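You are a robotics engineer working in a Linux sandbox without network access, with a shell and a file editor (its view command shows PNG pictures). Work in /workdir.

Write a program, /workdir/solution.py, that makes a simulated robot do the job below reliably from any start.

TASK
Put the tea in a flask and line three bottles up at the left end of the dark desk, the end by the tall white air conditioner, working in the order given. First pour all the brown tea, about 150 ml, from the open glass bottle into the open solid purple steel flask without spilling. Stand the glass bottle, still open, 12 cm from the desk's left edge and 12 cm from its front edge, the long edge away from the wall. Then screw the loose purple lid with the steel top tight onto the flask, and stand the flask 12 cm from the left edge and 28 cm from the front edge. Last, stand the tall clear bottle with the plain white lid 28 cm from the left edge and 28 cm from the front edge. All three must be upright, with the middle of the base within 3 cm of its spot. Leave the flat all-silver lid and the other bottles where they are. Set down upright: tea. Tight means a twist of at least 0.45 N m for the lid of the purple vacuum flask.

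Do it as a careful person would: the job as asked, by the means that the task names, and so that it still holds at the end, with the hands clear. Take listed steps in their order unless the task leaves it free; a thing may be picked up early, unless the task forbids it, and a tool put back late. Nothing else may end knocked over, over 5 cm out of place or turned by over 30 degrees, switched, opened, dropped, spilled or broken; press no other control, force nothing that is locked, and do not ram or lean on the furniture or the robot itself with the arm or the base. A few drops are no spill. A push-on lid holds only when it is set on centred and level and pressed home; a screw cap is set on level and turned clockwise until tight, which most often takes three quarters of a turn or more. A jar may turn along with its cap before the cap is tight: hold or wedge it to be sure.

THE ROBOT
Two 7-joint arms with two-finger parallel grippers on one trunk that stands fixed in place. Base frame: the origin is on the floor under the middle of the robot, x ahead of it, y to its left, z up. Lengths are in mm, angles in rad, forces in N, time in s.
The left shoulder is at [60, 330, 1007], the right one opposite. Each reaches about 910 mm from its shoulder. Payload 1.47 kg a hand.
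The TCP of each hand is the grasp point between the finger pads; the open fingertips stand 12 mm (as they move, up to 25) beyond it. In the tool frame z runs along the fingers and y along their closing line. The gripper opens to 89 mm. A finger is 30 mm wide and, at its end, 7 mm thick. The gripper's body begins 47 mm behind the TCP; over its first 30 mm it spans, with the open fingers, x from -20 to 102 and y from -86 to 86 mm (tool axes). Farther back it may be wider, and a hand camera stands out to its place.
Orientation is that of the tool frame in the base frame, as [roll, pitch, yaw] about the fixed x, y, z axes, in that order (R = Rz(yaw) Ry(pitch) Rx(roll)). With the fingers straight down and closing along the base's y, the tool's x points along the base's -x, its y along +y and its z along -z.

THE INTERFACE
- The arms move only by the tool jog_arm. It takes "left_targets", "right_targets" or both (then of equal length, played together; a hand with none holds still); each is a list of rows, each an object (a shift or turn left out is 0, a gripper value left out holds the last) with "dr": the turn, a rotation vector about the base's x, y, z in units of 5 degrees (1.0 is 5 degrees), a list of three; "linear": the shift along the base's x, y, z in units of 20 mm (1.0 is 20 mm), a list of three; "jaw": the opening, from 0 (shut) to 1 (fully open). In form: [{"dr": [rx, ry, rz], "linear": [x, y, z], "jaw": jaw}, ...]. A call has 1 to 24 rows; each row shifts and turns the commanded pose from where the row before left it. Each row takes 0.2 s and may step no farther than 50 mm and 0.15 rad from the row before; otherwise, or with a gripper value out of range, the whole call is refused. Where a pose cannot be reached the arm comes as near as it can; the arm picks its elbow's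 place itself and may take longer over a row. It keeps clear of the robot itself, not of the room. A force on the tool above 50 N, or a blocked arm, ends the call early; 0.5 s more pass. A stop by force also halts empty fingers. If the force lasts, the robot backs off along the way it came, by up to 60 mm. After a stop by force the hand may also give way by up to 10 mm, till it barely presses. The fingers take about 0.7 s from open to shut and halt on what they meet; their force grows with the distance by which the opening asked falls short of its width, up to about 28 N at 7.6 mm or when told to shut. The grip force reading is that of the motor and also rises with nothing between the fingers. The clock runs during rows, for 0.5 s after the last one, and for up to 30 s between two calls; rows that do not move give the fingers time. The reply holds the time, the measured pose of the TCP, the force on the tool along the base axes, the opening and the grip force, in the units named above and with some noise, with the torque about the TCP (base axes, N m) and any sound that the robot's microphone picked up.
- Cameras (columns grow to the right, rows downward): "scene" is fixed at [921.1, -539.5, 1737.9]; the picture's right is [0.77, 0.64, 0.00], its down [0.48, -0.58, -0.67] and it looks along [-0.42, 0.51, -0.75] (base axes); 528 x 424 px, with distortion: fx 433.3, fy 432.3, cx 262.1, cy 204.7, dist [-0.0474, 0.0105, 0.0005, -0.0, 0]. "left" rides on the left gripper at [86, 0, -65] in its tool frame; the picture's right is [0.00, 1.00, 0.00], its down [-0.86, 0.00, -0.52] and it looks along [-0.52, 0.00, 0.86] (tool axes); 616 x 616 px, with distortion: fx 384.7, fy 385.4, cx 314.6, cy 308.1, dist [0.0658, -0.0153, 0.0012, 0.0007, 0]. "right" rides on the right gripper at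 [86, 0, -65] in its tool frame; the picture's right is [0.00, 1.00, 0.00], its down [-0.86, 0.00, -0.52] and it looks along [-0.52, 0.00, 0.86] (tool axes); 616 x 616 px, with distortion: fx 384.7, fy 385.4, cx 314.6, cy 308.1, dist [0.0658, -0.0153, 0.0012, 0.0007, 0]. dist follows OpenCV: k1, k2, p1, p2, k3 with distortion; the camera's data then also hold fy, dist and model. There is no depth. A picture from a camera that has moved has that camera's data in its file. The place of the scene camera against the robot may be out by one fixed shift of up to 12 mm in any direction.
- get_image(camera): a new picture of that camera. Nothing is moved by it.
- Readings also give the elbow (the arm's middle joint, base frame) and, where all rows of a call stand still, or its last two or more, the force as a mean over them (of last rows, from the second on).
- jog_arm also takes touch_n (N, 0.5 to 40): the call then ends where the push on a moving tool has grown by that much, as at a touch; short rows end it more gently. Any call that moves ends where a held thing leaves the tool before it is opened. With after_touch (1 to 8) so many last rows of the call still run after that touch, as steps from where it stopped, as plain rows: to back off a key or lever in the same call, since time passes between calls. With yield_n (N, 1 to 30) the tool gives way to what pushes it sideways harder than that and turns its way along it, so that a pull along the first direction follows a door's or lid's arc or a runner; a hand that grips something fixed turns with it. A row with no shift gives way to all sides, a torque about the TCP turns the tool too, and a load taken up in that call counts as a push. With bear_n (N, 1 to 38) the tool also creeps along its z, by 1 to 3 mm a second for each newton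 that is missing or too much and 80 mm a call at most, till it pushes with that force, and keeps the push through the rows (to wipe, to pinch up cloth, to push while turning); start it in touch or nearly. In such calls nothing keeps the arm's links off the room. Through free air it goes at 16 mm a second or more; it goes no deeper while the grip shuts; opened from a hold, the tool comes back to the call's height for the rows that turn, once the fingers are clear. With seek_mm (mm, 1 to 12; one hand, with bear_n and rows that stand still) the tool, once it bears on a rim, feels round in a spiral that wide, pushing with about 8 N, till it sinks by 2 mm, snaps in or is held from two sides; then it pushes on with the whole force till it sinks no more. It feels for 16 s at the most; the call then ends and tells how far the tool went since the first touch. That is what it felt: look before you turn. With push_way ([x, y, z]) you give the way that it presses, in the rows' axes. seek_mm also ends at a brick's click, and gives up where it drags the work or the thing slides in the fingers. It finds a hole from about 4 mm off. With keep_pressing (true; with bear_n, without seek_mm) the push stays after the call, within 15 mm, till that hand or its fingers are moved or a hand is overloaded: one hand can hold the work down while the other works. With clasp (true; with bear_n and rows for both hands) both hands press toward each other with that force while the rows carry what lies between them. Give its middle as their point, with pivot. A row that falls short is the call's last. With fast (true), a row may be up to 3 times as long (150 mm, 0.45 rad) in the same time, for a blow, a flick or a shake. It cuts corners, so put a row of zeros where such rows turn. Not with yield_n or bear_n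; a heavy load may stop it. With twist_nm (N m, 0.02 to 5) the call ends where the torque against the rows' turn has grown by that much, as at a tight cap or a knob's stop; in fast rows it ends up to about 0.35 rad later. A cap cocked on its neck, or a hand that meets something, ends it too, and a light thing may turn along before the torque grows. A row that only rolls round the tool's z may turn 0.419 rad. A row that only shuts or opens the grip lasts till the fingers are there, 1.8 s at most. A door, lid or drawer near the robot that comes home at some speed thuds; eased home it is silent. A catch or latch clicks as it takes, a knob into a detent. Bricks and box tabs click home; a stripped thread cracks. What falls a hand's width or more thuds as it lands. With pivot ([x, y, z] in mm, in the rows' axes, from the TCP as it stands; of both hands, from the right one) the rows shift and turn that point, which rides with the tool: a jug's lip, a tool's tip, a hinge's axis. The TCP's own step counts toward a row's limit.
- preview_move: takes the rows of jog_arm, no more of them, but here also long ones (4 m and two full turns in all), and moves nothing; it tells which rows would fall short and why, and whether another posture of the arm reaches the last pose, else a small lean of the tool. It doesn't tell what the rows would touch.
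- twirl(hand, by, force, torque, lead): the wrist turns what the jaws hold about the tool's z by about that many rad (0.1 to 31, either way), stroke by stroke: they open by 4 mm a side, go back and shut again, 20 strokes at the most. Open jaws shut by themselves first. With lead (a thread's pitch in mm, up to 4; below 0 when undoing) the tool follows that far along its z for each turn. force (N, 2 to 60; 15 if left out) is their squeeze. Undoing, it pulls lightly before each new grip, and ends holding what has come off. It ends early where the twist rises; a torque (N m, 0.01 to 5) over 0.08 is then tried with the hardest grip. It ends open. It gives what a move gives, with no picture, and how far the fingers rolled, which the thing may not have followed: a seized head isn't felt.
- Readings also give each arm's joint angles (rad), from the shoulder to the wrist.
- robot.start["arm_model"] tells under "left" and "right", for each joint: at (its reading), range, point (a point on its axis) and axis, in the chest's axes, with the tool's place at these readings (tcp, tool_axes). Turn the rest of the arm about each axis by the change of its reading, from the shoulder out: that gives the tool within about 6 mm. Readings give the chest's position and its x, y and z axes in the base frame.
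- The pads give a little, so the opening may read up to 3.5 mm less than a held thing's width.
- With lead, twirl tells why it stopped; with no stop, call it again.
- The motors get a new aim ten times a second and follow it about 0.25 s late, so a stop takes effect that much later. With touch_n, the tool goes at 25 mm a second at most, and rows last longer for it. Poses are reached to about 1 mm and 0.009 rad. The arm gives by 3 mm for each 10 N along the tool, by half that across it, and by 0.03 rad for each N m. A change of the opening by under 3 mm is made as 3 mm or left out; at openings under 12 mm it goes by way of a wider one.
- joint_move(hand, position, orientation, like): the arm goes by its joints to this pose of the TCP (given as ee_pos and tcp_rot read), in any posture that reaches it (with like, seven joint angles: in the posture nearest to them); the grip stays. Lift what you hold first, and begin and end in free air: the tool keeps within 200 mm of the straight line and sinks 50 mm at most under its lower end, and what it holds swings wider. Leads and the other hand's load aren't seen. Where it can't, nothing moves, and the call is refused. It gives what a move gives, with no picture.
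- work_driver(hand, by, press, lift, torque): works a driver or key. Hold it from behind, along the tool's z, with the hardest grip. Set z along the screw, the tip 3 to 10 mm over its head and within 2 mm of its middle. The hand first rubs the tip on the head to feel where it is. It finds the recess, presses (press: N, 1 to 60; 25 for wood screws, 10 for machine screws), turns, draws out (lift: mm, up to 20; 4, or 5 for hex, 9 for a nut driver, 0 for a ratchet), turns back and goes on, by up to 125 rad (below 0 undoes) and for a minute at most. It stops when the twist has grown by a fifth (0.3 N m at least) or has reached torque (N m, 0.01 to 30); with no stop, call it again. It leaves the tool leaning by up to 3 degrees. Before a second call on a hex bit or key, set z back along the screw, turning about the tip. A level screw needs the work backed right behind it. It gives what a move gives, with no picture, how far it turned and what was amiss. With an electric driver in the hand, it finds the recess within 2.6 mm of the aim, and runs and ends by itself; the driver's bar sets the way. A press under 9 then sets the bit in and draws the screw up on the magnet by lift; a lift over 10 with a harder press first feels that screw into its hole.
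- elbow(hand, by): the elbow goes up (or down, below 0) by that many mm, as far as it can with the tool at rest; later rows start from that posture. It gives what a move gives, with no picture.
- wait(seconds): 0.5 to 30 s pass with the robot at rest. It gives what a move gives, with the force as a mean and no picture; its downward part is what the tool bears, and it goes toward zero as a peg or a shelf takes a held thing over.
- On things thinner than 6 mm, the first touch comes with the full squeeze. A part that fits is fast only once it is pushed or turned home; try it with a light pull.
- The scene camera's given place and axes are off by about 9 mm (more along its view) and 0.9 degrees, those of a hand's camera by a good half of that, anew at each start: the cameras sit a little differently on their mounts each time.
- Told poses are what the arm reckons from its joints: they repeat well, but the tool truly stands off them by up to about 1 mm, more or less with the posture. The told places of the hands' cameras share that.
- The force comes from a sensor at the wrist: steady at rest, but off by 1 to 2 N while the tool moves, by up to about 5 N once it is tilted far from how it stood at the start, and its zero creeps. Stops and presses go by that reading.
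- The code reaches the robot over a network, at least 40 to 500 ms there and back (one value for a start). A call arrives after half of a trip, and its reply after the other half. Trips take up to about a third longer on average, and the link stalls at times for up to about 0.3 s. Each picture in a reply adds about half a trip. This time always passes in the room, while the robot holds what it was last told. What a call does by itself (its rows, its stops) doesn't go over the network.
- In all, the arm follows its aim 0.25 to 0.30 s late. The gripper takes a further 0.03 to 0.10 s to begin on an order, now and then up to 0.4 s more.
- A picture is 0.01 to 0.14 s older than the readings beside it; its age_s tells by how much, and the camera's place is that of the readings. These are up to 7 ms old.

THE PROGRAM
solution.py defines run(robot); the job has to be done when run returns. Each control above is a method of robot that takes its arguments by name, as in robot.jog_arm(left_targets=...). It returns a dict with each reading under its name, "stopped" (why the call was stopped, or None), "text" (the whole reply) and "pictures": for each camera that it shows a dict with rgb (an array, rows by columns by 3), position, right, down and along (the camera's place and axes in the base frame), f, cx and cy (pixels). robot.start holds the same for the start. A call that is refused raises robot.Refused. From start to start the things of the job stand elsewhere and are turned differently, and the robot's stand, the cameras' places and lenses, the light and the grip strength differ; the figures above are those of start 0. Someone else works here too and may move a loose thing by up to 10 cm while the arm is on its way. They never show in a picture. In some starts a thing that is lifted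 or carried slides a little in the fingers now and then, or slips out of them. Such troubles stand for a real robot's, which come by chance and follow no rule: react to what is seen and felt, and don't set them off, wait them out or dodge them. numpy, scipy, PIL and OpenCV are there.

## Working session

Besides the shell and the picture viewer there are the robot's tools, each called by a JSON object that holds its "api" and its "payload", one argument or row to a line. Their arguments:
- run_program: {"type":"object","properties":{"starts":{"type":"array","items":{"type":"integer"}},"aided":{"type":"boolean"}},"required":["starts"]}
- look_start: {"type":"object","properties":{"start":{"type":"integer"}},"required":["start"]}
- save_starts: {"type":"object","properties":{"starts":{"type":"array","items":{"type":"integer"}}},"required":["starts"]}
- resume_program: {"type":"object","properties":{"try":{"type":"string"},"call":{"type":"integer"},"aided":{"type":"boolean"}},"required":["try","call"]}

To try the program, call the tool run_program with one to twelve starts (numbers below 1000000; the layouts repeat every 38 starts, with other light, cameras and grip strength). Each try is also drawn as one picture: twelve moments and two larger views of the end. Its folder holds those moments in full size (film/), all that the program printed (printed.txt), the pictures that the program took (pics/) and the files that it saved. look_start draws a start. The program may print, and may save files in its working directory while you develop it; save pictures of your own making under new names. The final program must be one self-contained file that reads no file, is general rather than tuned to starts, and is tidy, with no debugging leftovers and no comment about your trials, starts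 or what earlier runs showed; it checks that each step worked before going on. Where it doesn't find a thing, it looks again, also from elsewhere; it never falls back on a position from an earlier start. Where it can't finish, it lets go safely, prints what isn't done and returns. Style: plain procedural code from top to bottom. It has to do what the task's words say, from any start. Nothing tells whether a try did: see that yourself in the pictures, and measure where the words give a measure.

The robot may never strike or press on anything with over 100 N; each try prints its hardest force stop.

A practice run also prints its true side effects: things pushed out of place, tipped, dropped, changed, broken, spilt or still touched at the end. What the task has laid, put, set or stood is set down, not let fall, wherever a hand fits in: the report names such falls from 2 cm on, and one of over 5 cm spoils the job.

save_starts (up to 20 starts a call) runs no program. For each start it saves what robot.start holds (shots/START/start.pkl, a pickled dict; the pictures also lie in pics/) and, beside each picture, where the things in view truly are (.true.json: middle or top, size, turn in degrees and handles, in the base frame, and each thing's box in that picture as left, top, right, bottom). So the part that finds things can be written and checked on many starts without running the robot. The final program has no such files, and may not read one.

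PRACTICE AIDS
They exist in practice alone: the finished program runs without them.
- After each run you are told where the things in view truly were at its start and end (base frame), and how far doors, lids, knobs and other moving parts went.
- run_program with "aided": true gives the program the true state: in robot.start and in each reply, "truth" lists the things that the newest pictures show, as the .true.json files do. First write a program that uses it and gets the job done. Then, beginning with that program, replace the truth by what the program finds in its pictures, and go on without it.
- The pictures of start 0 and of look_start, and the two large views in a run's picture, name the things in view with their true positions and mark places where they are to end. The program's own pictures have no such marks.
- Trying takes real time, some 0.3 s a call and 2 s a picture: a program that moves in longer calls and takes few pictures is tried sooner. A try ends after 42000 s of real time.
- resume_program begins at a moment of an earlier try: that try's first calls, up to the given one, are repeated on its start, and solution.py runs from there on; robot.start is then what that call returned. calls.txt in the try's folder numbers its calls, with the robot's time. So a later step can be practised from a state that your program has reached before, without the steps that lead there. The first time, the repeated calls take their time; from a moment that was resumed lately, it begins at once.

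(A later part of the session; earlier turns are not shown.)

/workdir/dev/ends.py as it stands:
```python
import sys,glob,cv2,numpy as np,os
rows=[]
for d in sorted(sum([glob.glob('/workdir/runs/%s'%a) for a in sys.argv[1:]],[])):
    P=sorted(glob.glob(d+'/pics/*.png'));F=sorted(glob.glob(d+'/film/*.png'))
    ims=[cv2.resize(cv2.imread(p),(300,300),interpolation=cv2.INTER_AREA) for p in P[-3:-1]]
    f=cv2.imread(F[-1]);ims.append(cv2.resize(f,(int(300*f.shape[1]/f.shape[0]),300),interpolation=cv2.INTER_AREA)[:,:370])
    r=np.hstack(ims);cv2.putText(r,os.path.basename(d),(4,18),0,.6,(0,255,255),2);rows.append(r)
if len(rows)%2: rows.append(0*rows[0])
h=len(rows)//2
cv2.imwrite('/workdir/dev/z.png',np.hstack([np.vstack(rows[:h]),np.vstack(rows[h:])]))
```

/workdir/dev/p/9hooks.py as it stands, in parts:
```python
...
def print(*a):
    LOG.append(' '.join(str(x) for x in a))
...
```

View /workdir/runs/028_start138/film.png

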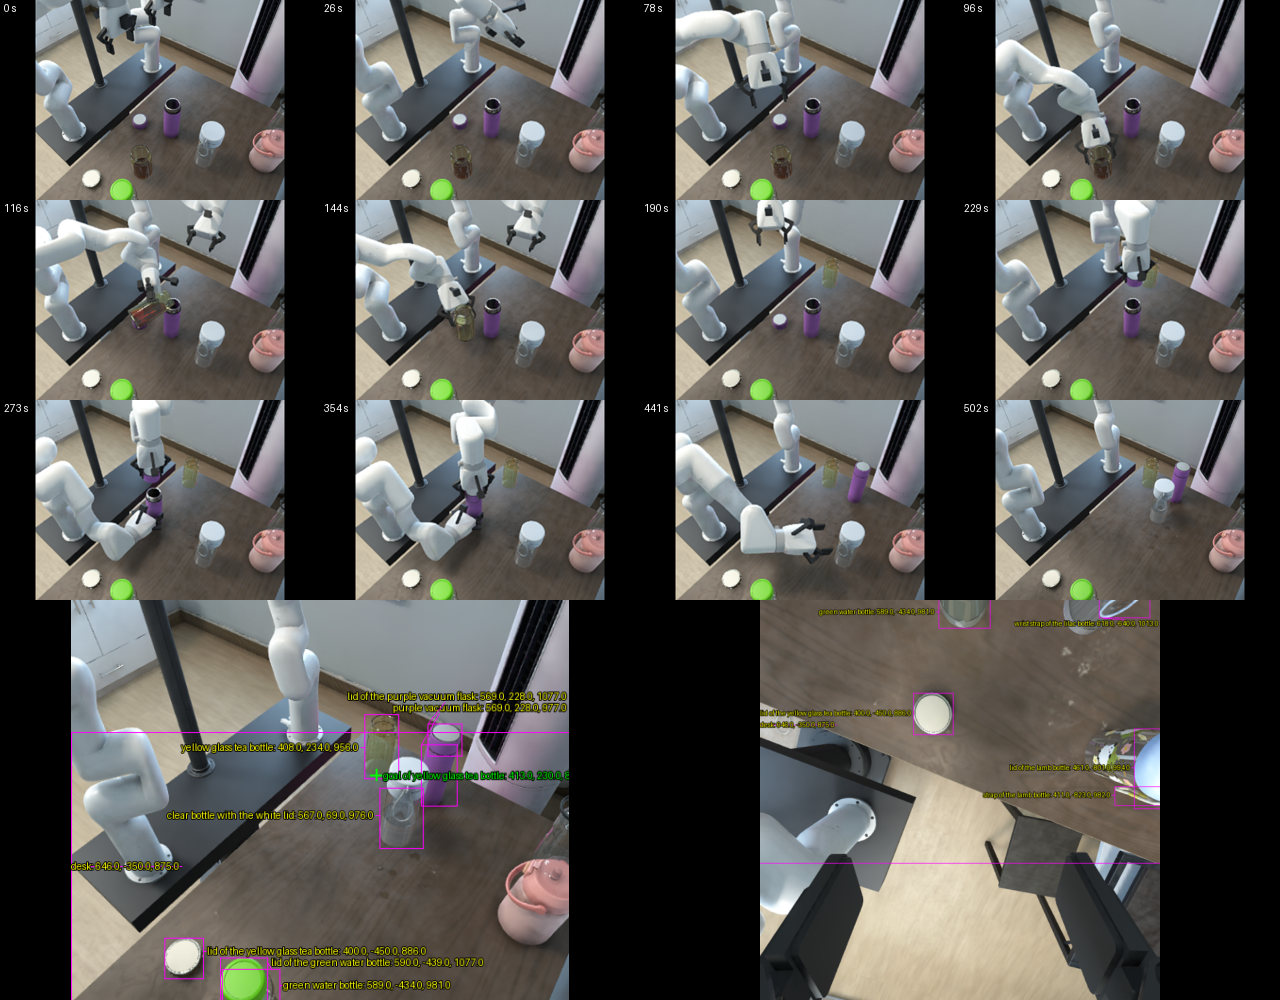

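View /workdir/dev/z.png

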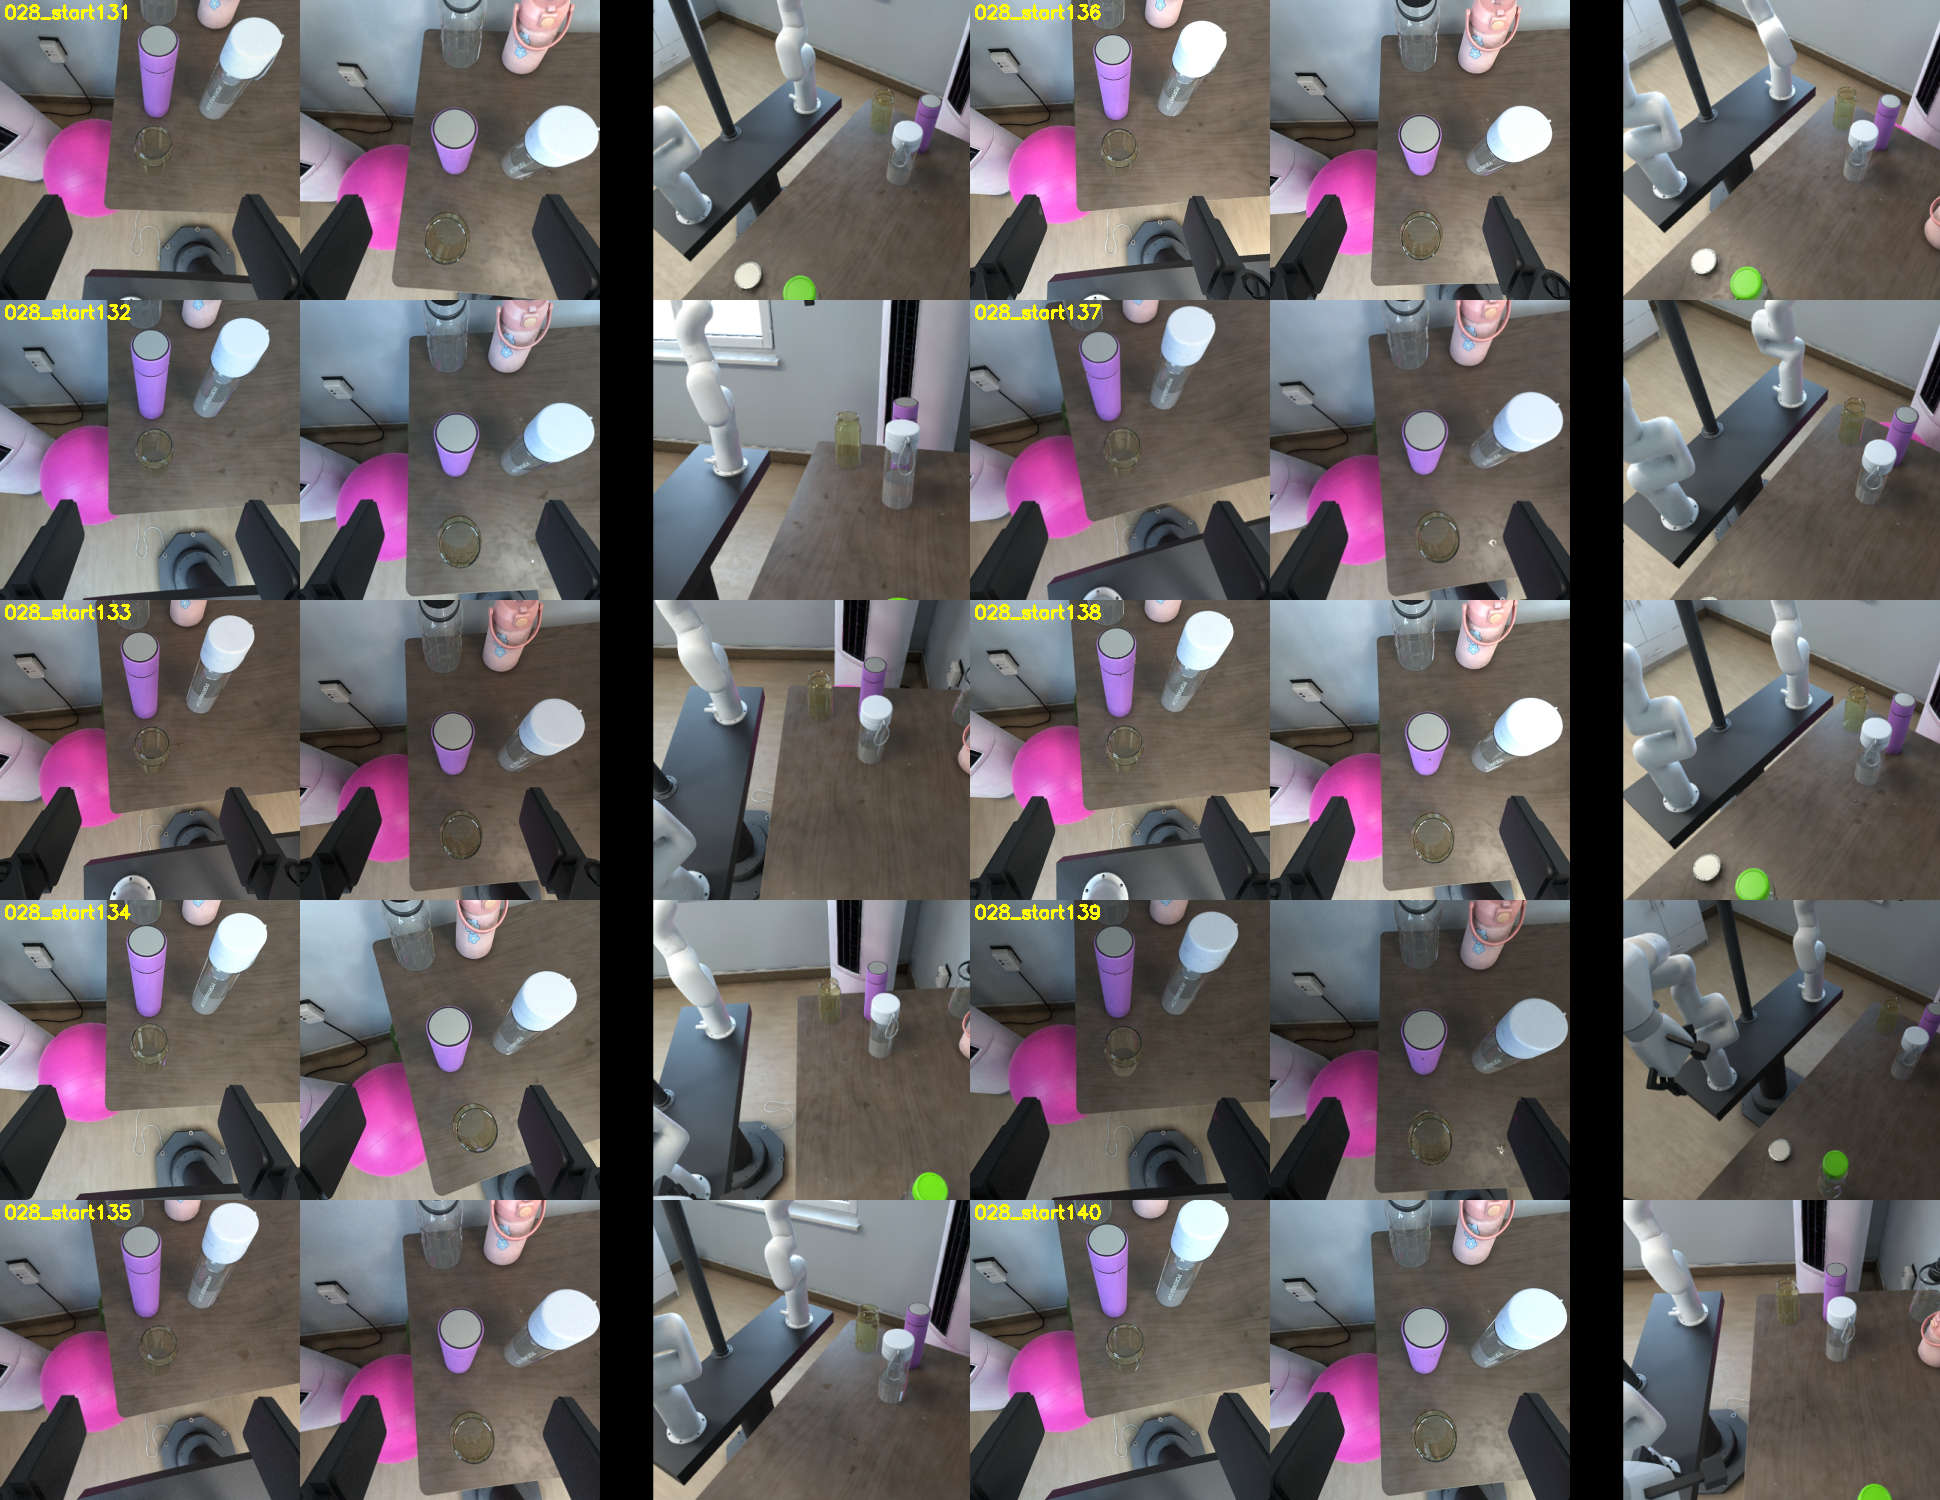

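{"api": "run_program", "payload": {
  "starts": [141,142,143,144,145,146,147,148,149,150,151,152]
}}

```text
start 141: the program ran to its end; ended at 504 s after 210 calls; force stops 0; side effects: none; picture: runs/029_start141/film.png
truly, at the start (base frame, mm): yellow glass tea bottle middle [552.0, -358.0, 956.0], turned -111.0 degrees; purple vacuum flask middle [504.0, -179.0, 977.0], turned -45.0 degrees; desk top [646.0, -400.0, 875.0], turned -90.0 degrees; clear bottle with the white lid middle [700.0, -150.0, 976.0], turned -90.0 degrees; lid of the purple vacuum flask middle [370.0, -180.0, 893.0], turned -90.0 degrees
truly, at the end (base frame, mm): yellow glass tea bottle middle [411.0, 184.0, 956.0], turned -70.0 degrees; purple vacuum flask middle [572.0, 180.0, 977.0], turned -1.0 degrees; desk top [646.0, -400.0, 875.0], turned -90.0 degrees; clear bottle with the white lid middle [569.0, 21.0, 976.0], turned -69.0 degrees; lid of the green water bottle middle [590.0, -489.0, 1077.0], turned -82.0 degrees; lid of the yellow glass tea bottle middle [400.0, -500.0, 886.0], turned -90.0 degrees; green water bottle middle [589.0, -484.0, 981.0], turned -82.0 degrees; wrist strap of the lilac bottle middle [619.0, -690.0, 1013.0]
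truly, parts that move: catch button of the pink jug slides from 0 (shut) to 3 (open) mm: -0 at the start, -0 to -0 on the way, -0 at the end; flip cover of the pink jug turns from 0 (shut) to 125 (open) degrees: 0.2 at the start, 0.2 to 0.2 on the way, 0.2 at the end; stiff carrying ring of the black bottle turns from -14 (shut) to 90 (open) degrees: -14.5 at the start, -14.5 to -14.5 on the way, -14.5 at the end; stiff handle of the pink jug turns from -30 (shut) to 90 (open) degrees: -30.9 at the start, -30.9 to -30.9 on the way, -30.9 at the end

start 142: the program ran to its end; ended at 554 s after 230 calls; force stops 0; side effects: none; picture: runs/029_start142/film.png
truly, at the start (base frame, mm): yellow glass tea bottle middle [626.0, -212.0, 956.0], turned 93.0 degrees; purple vacuum flask middle [600.0, -90.0, 977.0], turned -90.0 degrees; desk top [746.0, -350.0, 875.0], turned -90.0 degrees; clear bottle with the white lid middle [800.0, -100.0, 976.0], turned -90.0 degrees; lid of the purple vacuum flask middle [470.0, -130.0, 893.0], turned -90.0 degrees
truly, at the end (base frame, mm): yellow glass tea bottle middle [514.0, 235.0, 956.0], turned 101.0 degrees; purple vacuum flask middle [675.0, 230.0, 977.0], turned -38.0 degrees; desk top [746.0, -350.0, 875.0], turned -90.0 degrees; clear bottle with the white lid middle [677.0, 77.0, 976.0], turned -70.0 degrees
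truly, parts that move: catch button of the pink jug slides from 0 (shut) to 3 (open) mm: -0 at the start, -0 to -0 on the way, -0 at the end; stiff handle of the pink jug turns from -30 (shut) to 90 (open) degrees: -30.9 at the start, -30.9 to -30.9 on the way, -30.9 at the end; flip cover of the pink jug turns from 0 (shut) to 125 (open) degrees: 0.2 at the start, 0.2 to 0.2 on the way, 0.2 at the end; stiff carrying ring of the black bottle turns from -14 (shut) to 90 (open) degrees: -14.5 at the start, -14.5 to -14.5 on the way, -14.5 at the end

start 143: the program ran to its end; ended at 523 s after 210 calls; force stops 0; side effects: none; picture: runs/029_start143/film.png
truly, at the start (base frame, mm): yellow glass tea bottle middle [660.0, -264.0, 956.0], turned 2.0 degrees; purple vacuum flask middle [585.0, -118.0, 977.0], turned -84.0 degrees; desk top [746.0, -350.0, 875.0], turned -90.0 degrees; clear bottle with the white lid middle [800.0, -100.0, 976.0], turned -90.0 degrees; lid of the purple vacuum flask middle [470.0, -130.0, 893.0], turned -90.0 degrees
truly, at the end (base frame, mm): yellow glass tea bottle middle [517.0, 230.0, 956.0], turned 23.0 degrees; purple vacuum flask middle [676.0, 228.0, 977.0], turned -23.0 degrees; desk top [746.0, -350.0, 875.0], turned -90.0 degrees; clear bottle with the white lid middle [674.0, 69.0, 976.0], turned -72.0 degrees; lid of the green water bottle middle [690.0, -439.0, 1077.0], turned -82.0 degrees
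truly, parts that move: catch button of the pink jug slides from 0 (shut) to 3 (open) mm: -0 at the start, -0 to -0 on the way, -0 at the end; stiff handle of the pink jug turns from -30 (shut) to 90 (open) degrees: -30.9 at the start, -30.9 to -30.9 on the way, -30.9 at the end; stiff carrying ring of the black bottle turns from -14 (shut) to 90 (open) degrees: -14.5 at the start, -14.5 to -14.5 on the way, -14.5 at the end; flip cover of the pink jug turns from 0 (shut) to 125 (open) degrees: 0.2 at the start, 0.2 to 0.2 on the way, 0.2 at the end

start 144: the program ran to its end; ended at 490 s after 210 calls; force stops 0; side effects: none; picture: runs/029_start144/film.png
truly, at the start (base frame, mm): yellow glass tea bottle middle [586.0, -223.0, 956.0], turned -29.0 degrees; purple vacuum flask middle [547.0, -99.0, 977.0], turned -104.0 degrees; desk top [696.0, -350.0, 875.0], turned -90.0 degrees; clear bottle with the white lid middle [750.0, -100.0, 976.0], turned -90.0 degrees; lid of the purple vacuum flask middle [420.0, -130.0, 893.0], turned -90.0 degrees
truly, at the end (base frame, mm): yellow glass tea bottle middle [462.0, 231.0, 956.0], turned 5.0 degrees; purple vacuum flask middle [623.0, 229.0, 977.0], turned -53.0 degrees; desk top [696.0, -350.0, 875.0], turned -90.0 degrees; clear bottle with the white lid middle [615.0, 61.0, 976.0], turned -65.0 degrees; lid of the lamb bottle middle [511.0, -801.0, 994.0], turned -156.0 degrees; lid of the yellow glass tea bottle middle [450.0, -450.0, 886.0], turned -90.0 degrees
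truly, parts that move: catch button of the pink jug slides from 0 (shut) to 3 (open) mm: -0 at the start, -0 to -0 on the way, -0 at the end; stiff handle of the pink jug turns from -30 (shut) to 90 (open) degrees: -30.9 at the start, -30.9 to -30.9 on the way, -30.9 at the end; stiff carrying ring of the black bottle turns from -14 (shut) to 90 (open) degrees: -14.5 at the start, -14.5 to -14.5 on the way, -14.5 at the end; flip cover of the pink jug turns from 0 (shut) to 125 (open) degrees: 0.2 at the start, 0.2 to 0.2 on the way, 0.2 at the end

start 145: the program ran to its end; ended at 512 s after 210 calls; force stops 0; side effects: none; picture: runs/029_start145/film.png
truly, at the start (base frame, mm): yellow glass tea bottle middle [633.0, -240.0, 956.0], turned 72.0 degrees; purple vacuum flask middle [584.0, -97.0, 977.0], turned -35.0 degrees; desk top [746.0, -350.0, 875.0], turned -90.0 degrees; clear bottle with the white lid middle [800.0, -100.0, 976.0], turned -90.0 degrees; yellow straw cap middle [565.0, -799.0, 1099.0], turned -156.0 degrees
truly, at the end (base frame, mm): yellow glass tea bottle middle [513.0, 232.0, 956.0], turned 82.0 degrees; purple vacuum flask middle [670.0, 228.0, 977.0], turned 8.0 degrees; desk top [746.0, -350.0, 875.0], turned -90.0 degrees; clear bottle with the white lid middle [669.0, 70.0, 976.0], turned -70.0 degrees; yellow straw cap middle [565.0, -799.0, 1099.0], turned -156.0 degrees; lid of the green water bottle middle [690.0, -439.0, 1077.0], turned -82.0 degrees; lid of the lamb bottle middle [561.0, -801.0, 994.0], turned -156.0 degrees
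truly, parts that move: catch button of the pink jug slides from 0 (shut) to 3 (open) mm: -0 at the start, -0 to -0 on the way, -0 at the end; stiff handle of the pink jug turns from -30 (shut) to 90 (open) degrees: -30.9 at the start, -30.9 to -30.9 on the way, -30.9 at the end; stiff carrying ring of the black bottle turns from -14 (shut) to 90 (open) degrees: -14.5 at the start, -14.5 to -14.5 on the way, -14.5 at the end; flip cover of the pink jug turns from 0 (shut) to 125 (open) degrees: 0.2 at the start, 0.2 to 0.2 on the way, 0.2 at the end

start 146: the program ran to its end; ended at 520 s after 230 calls; force stops 0; side effects: none; picture: runs/029_start146/film.png
truly, at the start (base frame, mm): yellow glass tea bottle middle [597.0, -284.0, 956.0], turned 131.0 degrees; purple vacuum flask middle [543.0, -121.0, 977.0], turned 115.0 degrees; clear bottle with the white lid middle [750.0, -100.0, 976.0], turned -90.0 degrees; lid of the purple vacuum flask middle [420.0, -130.0, 893.0], turned -90.0 degrees
truly, at the end (base frame, mm): yellow glass tea bottle middle [463.0, 230.0, 956.0], turned 169.0 degrees; purple vacuum flask middle [623.0, 230.0, 977.0], turned 152.0 degrees; desk top [696.0, -350.0, 875.0], turned -90.0 degrees; clear bottle with the white lid middle [622.0, 68.0, 976.0], turned -74.0 degrees; lid of the green water bottle middle [640.0, -439.0, 1077.0], turned -82.0 degrees; lid of the lamb bottle middle [511.0, -801.0, 994.0], turned -156.0 degrees; lid of the yellow glass tea bottle middle [450.0, -450.0, 886.0], turned -90.0 degrees
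truly, parts that move: catch button of the pink jug slides from 0 (shut) to 3 (open) mm: -0 at the start, -0 to -0 on the way, -0 at the end; stiff handle of the pink jug turns from -30 (shut) to 90 (open) degrees: -30.9 at the start, -30.9 to -30.9 on the way, -30.9 at the end; stiff carrying ring of the black bottle turns from -14 (shut) to 90 (open) degrees: -14.5 at the start, -14.5 to -14.5 on the way, -14.5 at the end; flip cover of the pink jug turns from 0 (shut) to 125 (open) degrees: 0.2 at the start, 0.2 to 0.2 on the way, 0.2 at the end

start 147: the program ran to its end; ended at 495 s after 210 calls; force stops 0; side effects: none; picture: runs/029_start147/film.png
truly, at the start (base frame, mm): yellow glass tea bottle middle [598.0, -254.0, 956.0], turned -172.0 degrees; purple vacuum flask middle [558.0, -83.0, 977.0], turned 150.0 degrees; desk top [696.0, -350.0, 875.0], turned -90.0 degrees; clear bottle with the white lid middle [750.0, -100.0, 976.0], turned -90.0 degrees; lid of the purple vacuum flask middle [420.0, -130.0, 893.0], turned -90.0 degrees
truly, at the end (base frame, mm): yellow glass tea bottle middle [467.0, 228.0, 956.0], turned -132.0 degrees; purple vacuum flask middle [625.0, 230.0, 977.0], turned -164.0 degrees; desk top [696.0, -350.0, 875.0], turned -90.0 degrees; clear bottle with the white lid middle [623.0, 68.0, 976.0], turned -70.0 degrees; lid of the green water bottle middle [640.0, -439.0, 1077.0], turned -82.0 degrees; lid of the lamb bottle middle [511.0, -801.0, 994.0], turned -156.0 degrees; lid of the yellow glass tea bottle middle [450.0, -450.0, 886.0], turned -90.0 degrees
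truly, parts that move: catch button of the pink jug slides from 0 (shut) to 3 (open) mm: -0 at the start, -0 to -0 on the way, -0 at the end; stiff handle of the pink jug turns from -30 (shut) to 90 (open) degrees: -30.9 at the start, -30.9 to -30.9 on the way, -30.9 at the end; stiff carrying ring of the black bottle turns from -14 (shut) to 90 (open) degrees: -14.5 at the start, -14.5 to -14.5 on the way, -14.5 at the end; flip cover of the pink jug turns from 0 (shut) to 125 (open) degrees: 0.2 at the start, 0.2 to 0.2 on the way, 0.2 at the end

start 148: the program ran to its end; ended at 486 s after 210 calls; force stops 0; side effects: none; picture: runs/029_start148/film.png
truly, at the start (base frame, mm): yellow glass tea bottle middle [525.0, -357.0, 956.0], turned 27.0 degrees; purple vacuum flask middle [485.0, -123.0, 977.0], turned -148.0 degrees; desk top [646.0, -400.0, 875.0], turned -90.0 degrees; clear bottle with the white lid middle [700.0, -150.0, 976.0], turned -90.0 degrees; lid of the purple vacuum flask middle [370.0, -180.0, 893.0], turned -90.0 degrees; lid of the green water bottle middle [590.0, -489.0, 1077.0], turned -82.0 degrees; lid of the clear bottle with the white lid middle [700.0, -155.0, 1053.0], turned -90.0 degrees
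truly, at the end (base frame, mm): yellow glass tea bottle middle [412.0, 177.0, 956.0], turned 93.0 degrees; purple vacuum flask middle [571.0, 175.0, 977.0], turned -107.0 degrees; desk top [646.0, -400.0, 875.0], turned -90.0 degrees; clear bottle with the white lid middle [571.0, 18.0, 976.0], turned -65.0 degrees; lid of the green water bottle middle [590.0, -489.0, 1077.0], turned -82.0 degrees; yellow straw cap middle [465.0, -849.0, 1099.0], turned -156.0 degrees; lid of the lilac water bottle middle [654.0, -682.0, 1077.0], turned -168.0 degrees; lid of the yellow glass tea bottle middle [400.0, -500.0, 886.0], turned -90.0 degrees; green water bottle middle [589.0, -484.0, 981.0], turned -82.0 degrees; lid of the lamb bottle middle [461.0, -851.0, 994.0], turned -156.0 degrees; wrist strap of the lilac bottle middle [619.0, -690.0, 1013.0]
truly, parts that move: catch button of the pink jug slides from 0 (shut) to 3 (open) mm: -0 at the start, -0 to -0 on the way, -0 at the end; stiff handle of the pink jug turns from -30 (shut) to 90 (open) degrees: -30.9 at the start, -30.9 to -30.9 on the way, -30.9 at the end; flip cover of the pink jug turns from 0 (shut) to 125 (open) degrees: 0.2 at the start, 0.2 to 0.2 on the way, 0.2 at the end; stiff carrying ring of the black bottle turns from -14 (shut) to 90 (open) degrees: -14.5 at the start, -14.5 to -14.5 on the way, -14.5 at the end

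start 149: the program ran to its end; ended at 540 s after 235 calls; force stops 0; side effects: none; picture: runs/029_start149/film.png
truly, at the start (base frame, mm): yellow glass tea bottle middle [649.0, -229.0, 956.0], turned 164.0 degrees; purple vacuum flask middle [632.0, -101.0, 977.0], turned -141.0 degrees; desk top [746.0, -350.0, 875.0], turned -90.0 degrees; clear bottle with the white lid middle [800.0, -100.0, 976.0], turned -90.0 degrees; lid of the purple vacuum flask middle [470.0, -130.0, 893.0], turned -90.0 degrees
truly, at the end (base frame, mm): yellow glass tea bottle middle [513.0, 236.0, 956.0], turned -128.0 degrees; purple vacuum flask middle [676.0, 231.0, 977.0], turned -89.0 degrees; desk top [746.0, -350.0, 875.0], turned -90.0 degrees; clear bottle with the white lid middle [673.0, 73.0, 976.0], turned -73.0 degrees
truly, parts that move: catch button of the pink jug slides from 0 (shut) to 3 (open) mm: -0 at the start, -0 to -0 on the way, -0 at the end; stiff handle of the pink jug turns from -30 (shut) to 90 (open) degrees: -30.9 at the start, -30.9 to -30.9 on the way, -30.9 at the end; stiff carrying ring of the black bottle turns from -14 (shut) to 90 (open) degrees: -14.5 at the start, -14.5 to -14.5 on the way, -14.5 at the end; flip cover of the pink jug turns from 0 (shut) to 125 (open) degrees: 0.2 at the start, 0.2 to 0.2 on the way, 0.2 at the end

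start 150: the program ran to its end; ended at 567 s after 247 calls; force stops 0; side effects: none; picture: runs/029_start150/film.png
truly, at the start (base frame, mm): yellow glass tea bottle middle [636.0, -214.0, 956.0], turned -99.0 degrees; purple vacuum flask middle [617.0, -93.0, 977.0], turned -62.0 degrees; desk top [746.0, -350.0, 875.0], turned -90.0 degrees; clear bottle with the white lid middle [800.0, -100.0, 976.0], turned -90.0 degrees; lid of the purple vacuum flask middle [470.0, -130.0, 893.0], turned -90.0 degrees
truly, at the end (base frame, mm): yellow glass tea bottle middle [516.0, 231.0, 956.0], turned -27.0 degrees; purple vacuum flask middle [677.0, 225.0, 977.0], turned -11.0 degrees; desk top [746.0, -350.0, 875.0], turned -90.0 degrees; clear bottle with the white lid middle [674.0, 65.0, 976.0], turned -69.0 degrees
truly, parts that move: catch button of the pink jug slides from 0 (shut) to 3 (open) mm: -0 at the start, -0 to -0 on the way, -0 at the end; stiff handle of the pink jug turns from -30 (shut) to 90 (open) degrees: -30.9 at the start, -30.9 to -30.9 on the way, -30.9 at the end; stiff carrying ring of the black bottle turns from -14 (shut) to 90 (open) degrees: -14.5 at the start, -14.5 to -14.5 on the way, -14.5 at the end; flip cover of the pink jug turns from 0 (shut) to 125 (open) degrees: 0.2 at the start, 0.2 to 0.2 on the way, 0.2 at the end

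start 151: the program ran to its end; ended at 512 s after 211 calls; force stops 0; side effects: none; picture: runs/029_start151/film.png
truly, at the start (base frame, mm): yellow glass tea bottle middle [536.0, -309.0, 956.0], turned -134.0 degrees; purple vacuum flask middle [488.0, -122.0, 977.0], turned -106.0 degrees; desk top [646.0, -350.0, 875.0], turned -90.0 degrees; clear bottle with the white lid middle [700.0, -100.0, 976.0], turned -90.0 degrees; lid of the purple vacuum flask middle [370.0, -130.0, 893.0], turned -90.0 degrees
truly, at the end (base frame, mm): yellow glass tea bottle middle [414.0, 227.0, 956.0], turned -32.0 degrees; purple vacuum flask middle [573.0, 227.0, 977.0], turned -80.0 degrees; desk top [646.0, -350.0, 875.0], turned -90.0 degrees; clear bottle with the white lid middle [572.0, 66.0, 976.0], turned -67.0 degrees; lid of the green water bottle middle [590.0, -439.0, 1077.0], turned -82.0 degrees; yellow straw cap middle [465.0, -799.0, 1099.0], turned -156.0 degrees; lid of the lamb bottle middle [461.0, -801.0, 994.0], turned -156.0 degrees; wrist strap of the lilac bottle middle [619.0, -640.0, 1013.0]; lid of the yellow glass tea bottle middle [400.0, -450.0, 886.0], turned -90.0 degrees; green water bottle middle [589.0, -434.0, 981.0], turned -82.0 degrees; lid of the purple vacuum flask middle [573.0, 227.0, 1077.0], turned -79.0 degrees; strap of the lamb bottle middle [411.0, -823.0, 982.0]
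truly, parts that move: catch button of the pink jug slides from 0 (shut) to 3 (open) mm: -0 at the start, -0 to -0 on the way, -0 at the end; stiff handle of the pink jug turns from -30 (shut) to 90 (open) degrees: -30.9 at the start, -30.9 to -30.9 on the way, -30.9 at the end; flip cover of the pink jug turns from 0 (shut) to 125 (open) degrees: 0.2 at the start, 0.2 to 0.2 on the way, 0.2 at the end; stiff carrying ring of the black bottle turns from -14 (shut) to 90 (open) degrees: -14.5 at the start, -14.5 to -14.5 on the way, -14.5 at the end

start 152: the program ran to its end; ended at 543 s after 210 calls; force stops 0; side effects: none; picture: runs/029_start152/film.png
truly, at the start (base frame, mm): yellow glass tea bottle middle [654.0, -338.0, 956.0], turned 101.0 degrees; purple vacuum flask middle [603.0, -128.0, 977.0], turned 20.0 degrees; desk top [746.0, -400.0, 875.0], turned -90.0 degrees; clear bottle with the white lid middle [800.0, -150.0, 976.0], turned -90.0 degrees; lid of the purple vacuum flask middle [470.0, -180.0, 893.0], turned -90.0 degrees
truly, at the end (base frame, mm): yellow glass tea bottle middle [519.0, 179.0, 956.0], turned 135.0 degrees; purple vacuum flask middle [676.0, 176.0, 977.0], turned 61.0 degrees; desk top [746.0, -400.0, 875.0], turned -90.0 degrees; clear bottle with the white lid middle [675.0, 17.0, 976.0], turned -71.0 degrees; lid of the green water bottle middle [690.0, -489.0, 1077.0], turned -82.0 degrees; lid of the yellow glass tea bottle middle [500.0, -500.0, 886.0], turned -90.0 degrees
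truly, parts that move: catch button of the pink jug slides from 0 (shut) to 3 (open) mm: -0 at the start, -0 to -0 on the way, -0 at the end; stiff carrying ring of the black bottle turns from -14 (shut) to 90 (open) degrees: -14.5 at the start, -14.5 to -14.5 on the way, -14.5 at the end; stiff handle of the pink jug turns from -30 (shut) to 90 (open) degrees: -30.9 at the start, -30.9 to -30.9 on the way, -30.9 at the end; flip cover of the pink jug turns from 0 (shut) to 125 (open) degrees: 0.2 at the start, 0.2 to 0.2 on the way, 0.2 at the end
```

```bash
cd /workdir; for d in runs/029_*; do p=$(cat $d/printed.txt | head -3); [ -n "$p" ] && echo "$d: $p"; done; ls runs/029_start142 runs/029_start142/pics | head -20; python3 - <<'EOF'
import difflib
S={'jog_arm':'j','get_image':'I','joint_move':'M','wait':'w','twirl':'T'}
def seq(n): return [S[l.split()[-1]] for l in open(f'/workdir/runs/029_start{n}/calls.txt') if l.split()[-1] in S]
ref=seq(141);print(141,''.join(ref))
for n in (142,146,149,150,144):
    s=seq(n);print(n,''.join(s))
    print('   ',[(t,i1,i2,j1,j2,''.join(s[j1:j2])) for t,i1,i2,j1,j2 in difflib.SequenceMatcher(None,ref,s,autojunk=False).get_opcodes() if t!='equal'])
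EOF
```

```text
runs/029_start142:
calls.txt
film
film.png
pics
printed.txt
solution.py

runs/029_start142/pics:
000_left.json
000_left.png
000_right.json
000_right.png
000_scene.json
000_scene.png
006_left.json
006_left.png
010_left.json
010_left.png
013_left.json
141 MjMjIMjIMjIMjIMjMjIMjIMjIMjIMjIjIjIjIjIjwjjwMjIIjIIjwIIjwIIjwIIjwIIjwIIjwIIjwjIMjjjjjjjjjIMjMjIIMjIjIjIjIjIjwjjwjjMjIjIjIjIjIjwjjwjjjIjjjjTTTjjIMjjjjMjMjIjIjIjIjIjwjjwjjjjjIMjMjIjIjIjIjIjwjjwjjjjjIMjMjIMjIMjIMj
142 MjMjIMjIMjIMjIMjMjIMjIMjIMjIMjIjIjIjIjIjwjjwMjIIjIIjwIIjwIIjwIIjwIIjwIIjwIIjwjIMjjjjjjjjjIMjMjIIMjIjIjIjIjIjwjjwjjMjIjIjIjIjIjwjjwjjjIjjjjTTTjjIMjjjjMjMjIjIjIjIjIjwjjwjjjjjIMjMjIjIjIjIjIjwjjwjjjIMjIjIjIjIjIjwjjwjjjjjIMjMjIMjIMjIMj
    [('insert', 194, 194, 194, 214, 'IMjIjIjIjIjIjwjjwjjj')]
146 MjMjIMjIMjIMjIMjMjIMjIMjIMjIMjIjIjIjIjIjwjjwMjIIjIIjwIIjwIIjwIIjwIIjwIIjwIIjwjIMjjjjjjjjjIMjMjIIMjIjIjIjIjIjwjjwjjMjIjIjIjIjIjwjjwjjjIMjIjIjIjIjIjwjjwjjjIjjjjTTTjjIMjjjjMjMjIjIjIjIjIjwjjwjjjjjIMjMjIjIjIjIjIjwjjwjjjjjIMjMjIMjIMjIMj
    [('insert', 134, 134, 134, 154, 'MjIjIjIjIjIjwjjwjjjI')]
149 MjMjIMjIMjIMjIMjMjIMjIMjIMjIMjIjIjIjIjIjwjjwMjIIjIIjwIIjwIIjwIIjwIIjwIIjwIIjwjIMjjjjjjjjjIMjMjIIMjIjIjIjIjIjwjjwjjjjMjIIMjIjIjIjIjIjwjjwjjMjIjIjIjIjIjwjjwjjjIjjjjjTTTjjIMjjjjMjMjIjIjIjIjIjwjjwjjjjjIMjMjIjIjIjIjIjwjjwjjjjjIMjMjIMjIMjIMj
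    [('insert', 114, 114, 114, 138, 'jjMjIIMjIjIjIjIjIjwjjwjj'), ('insert', 134, 134, 158, 159, 'j')]
150 MjMjIMjIMjIMjIMjMjIMjIMjIMjIMjIjIjIjIjIjwjjwMjIIjIIjwIIjwIIjwIIjwIIjwIIjwIIjwjIMjjjjjjjjjIMjMjIIMjIjIjIjIjIjwjjwjjjjMjIIMjMjIjIjIjIjIjwjjwjMjMjjjjjMjMjMjIjIjIjIjIjwjjwjjjIjjjjTTTjjIMjjjjMjMjIjIjIjIjIjwjjwjjjjjIMjMjIjIjIjIjIjwjjwjjjjjIMjMjIMjIMjIMj
    [('insert', 114, 114, 114, 151, 'jjMjIIMjMjIjIjIjIjIjwjjwjMjMjjjjjMjMj')]
144 MjMjIMjIMjIMjIMjMjIMjIMjIMjIMjIjIjIjIjIjwjjwMjIIjIIjwIIjwIIjwIIjwIIjwIIjwIIjwjIMjjjjjjjjjIMjMjIIMjIjIjIjIjIjwjjwjjMjIjIjIjIjIjwjjwjjjIjjjjTTTjjIMjjjjMjMjIjIjIjIjIjwjjwjjjjjIMjMjIjIjIjIjIjwjjwjjjjjIMjMjIMjIMjIMj
    []
```

```bash
cd /workdir; python3 - <<'EOF'
import glob,cv2,numpy as np,os
rows=[]
for n,lo,hi in ((142,184,218),(146,124,160),(149,106,135),(150,106,140)):
    P=[p for p in sorted(glob.glob(f'runs/029_start{n}/pics/*.png')) if lo<=int(os.path.basename(p)[:3])<=hi]
    P=[P[i] for i in np.linspace(0,len(P)-1,8).round().astype(int)]
    ims=[]
    for p in P:
        im=cv2.resize(cv2.imread(p),(230,230),interpolation=cv2.INTER_AREA);cv2.putText(im,f'{n} '+os.path.basename(p)[:-4],(4,16),0,.5,(0,255,255),1);ims.append(im)
    rows.append(np.hstack(ims))
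cv2.imwrite('dev/y.png',np.vstack(rows))
EOF
python3 dev/ends.py '029_*'
```

```text
(no output)
```

View /workdir/dev/y.png

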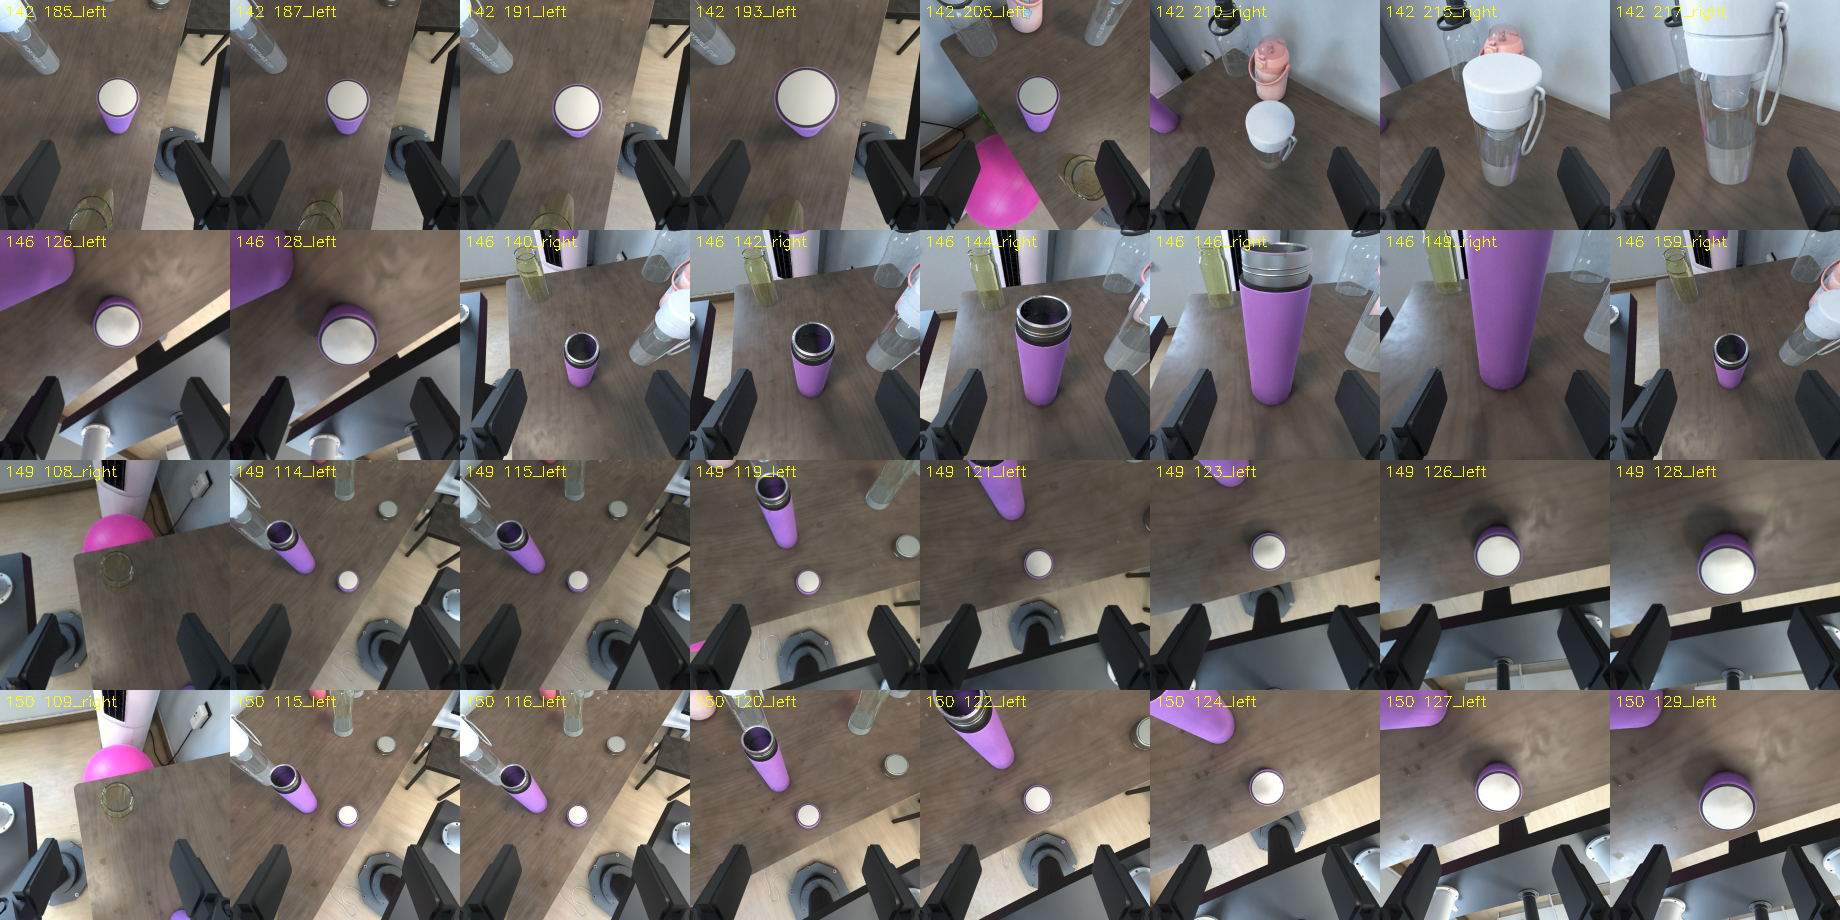

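```bash
cd /workdir; python3 - <<'EOF'
import glob,cv2,numpy as np,os
rows=[]
for n,lo,hi in ((142,217,260),(146,149,185),(149,128,185),(150,129,195)):
    P=[p for p in sorted(glob.glob(f'runs/029_start{n}/pics/*.png')) if lo<=int(os.path.basename(p)[:3])<=hi]
    P=[P[i] for i in np.linspace(0,len(P)-1,8).round().astype(int)]
    ims=[]
    for p in P:
        im=cv2.resize(cv2.imread(p),(230,230),interpolation=cv2.INTER_AREA);cv2.putText(im,f'{n} '+os.path.basename(p)[:-4],(4,16),0,.5,(0,255,255),1);ims.append(im)
    rows.append(np.hstack(ims))
cv2.imwrite('dev/y.png',np.vstack(rows))
EOF
```

```text
(no output)
```

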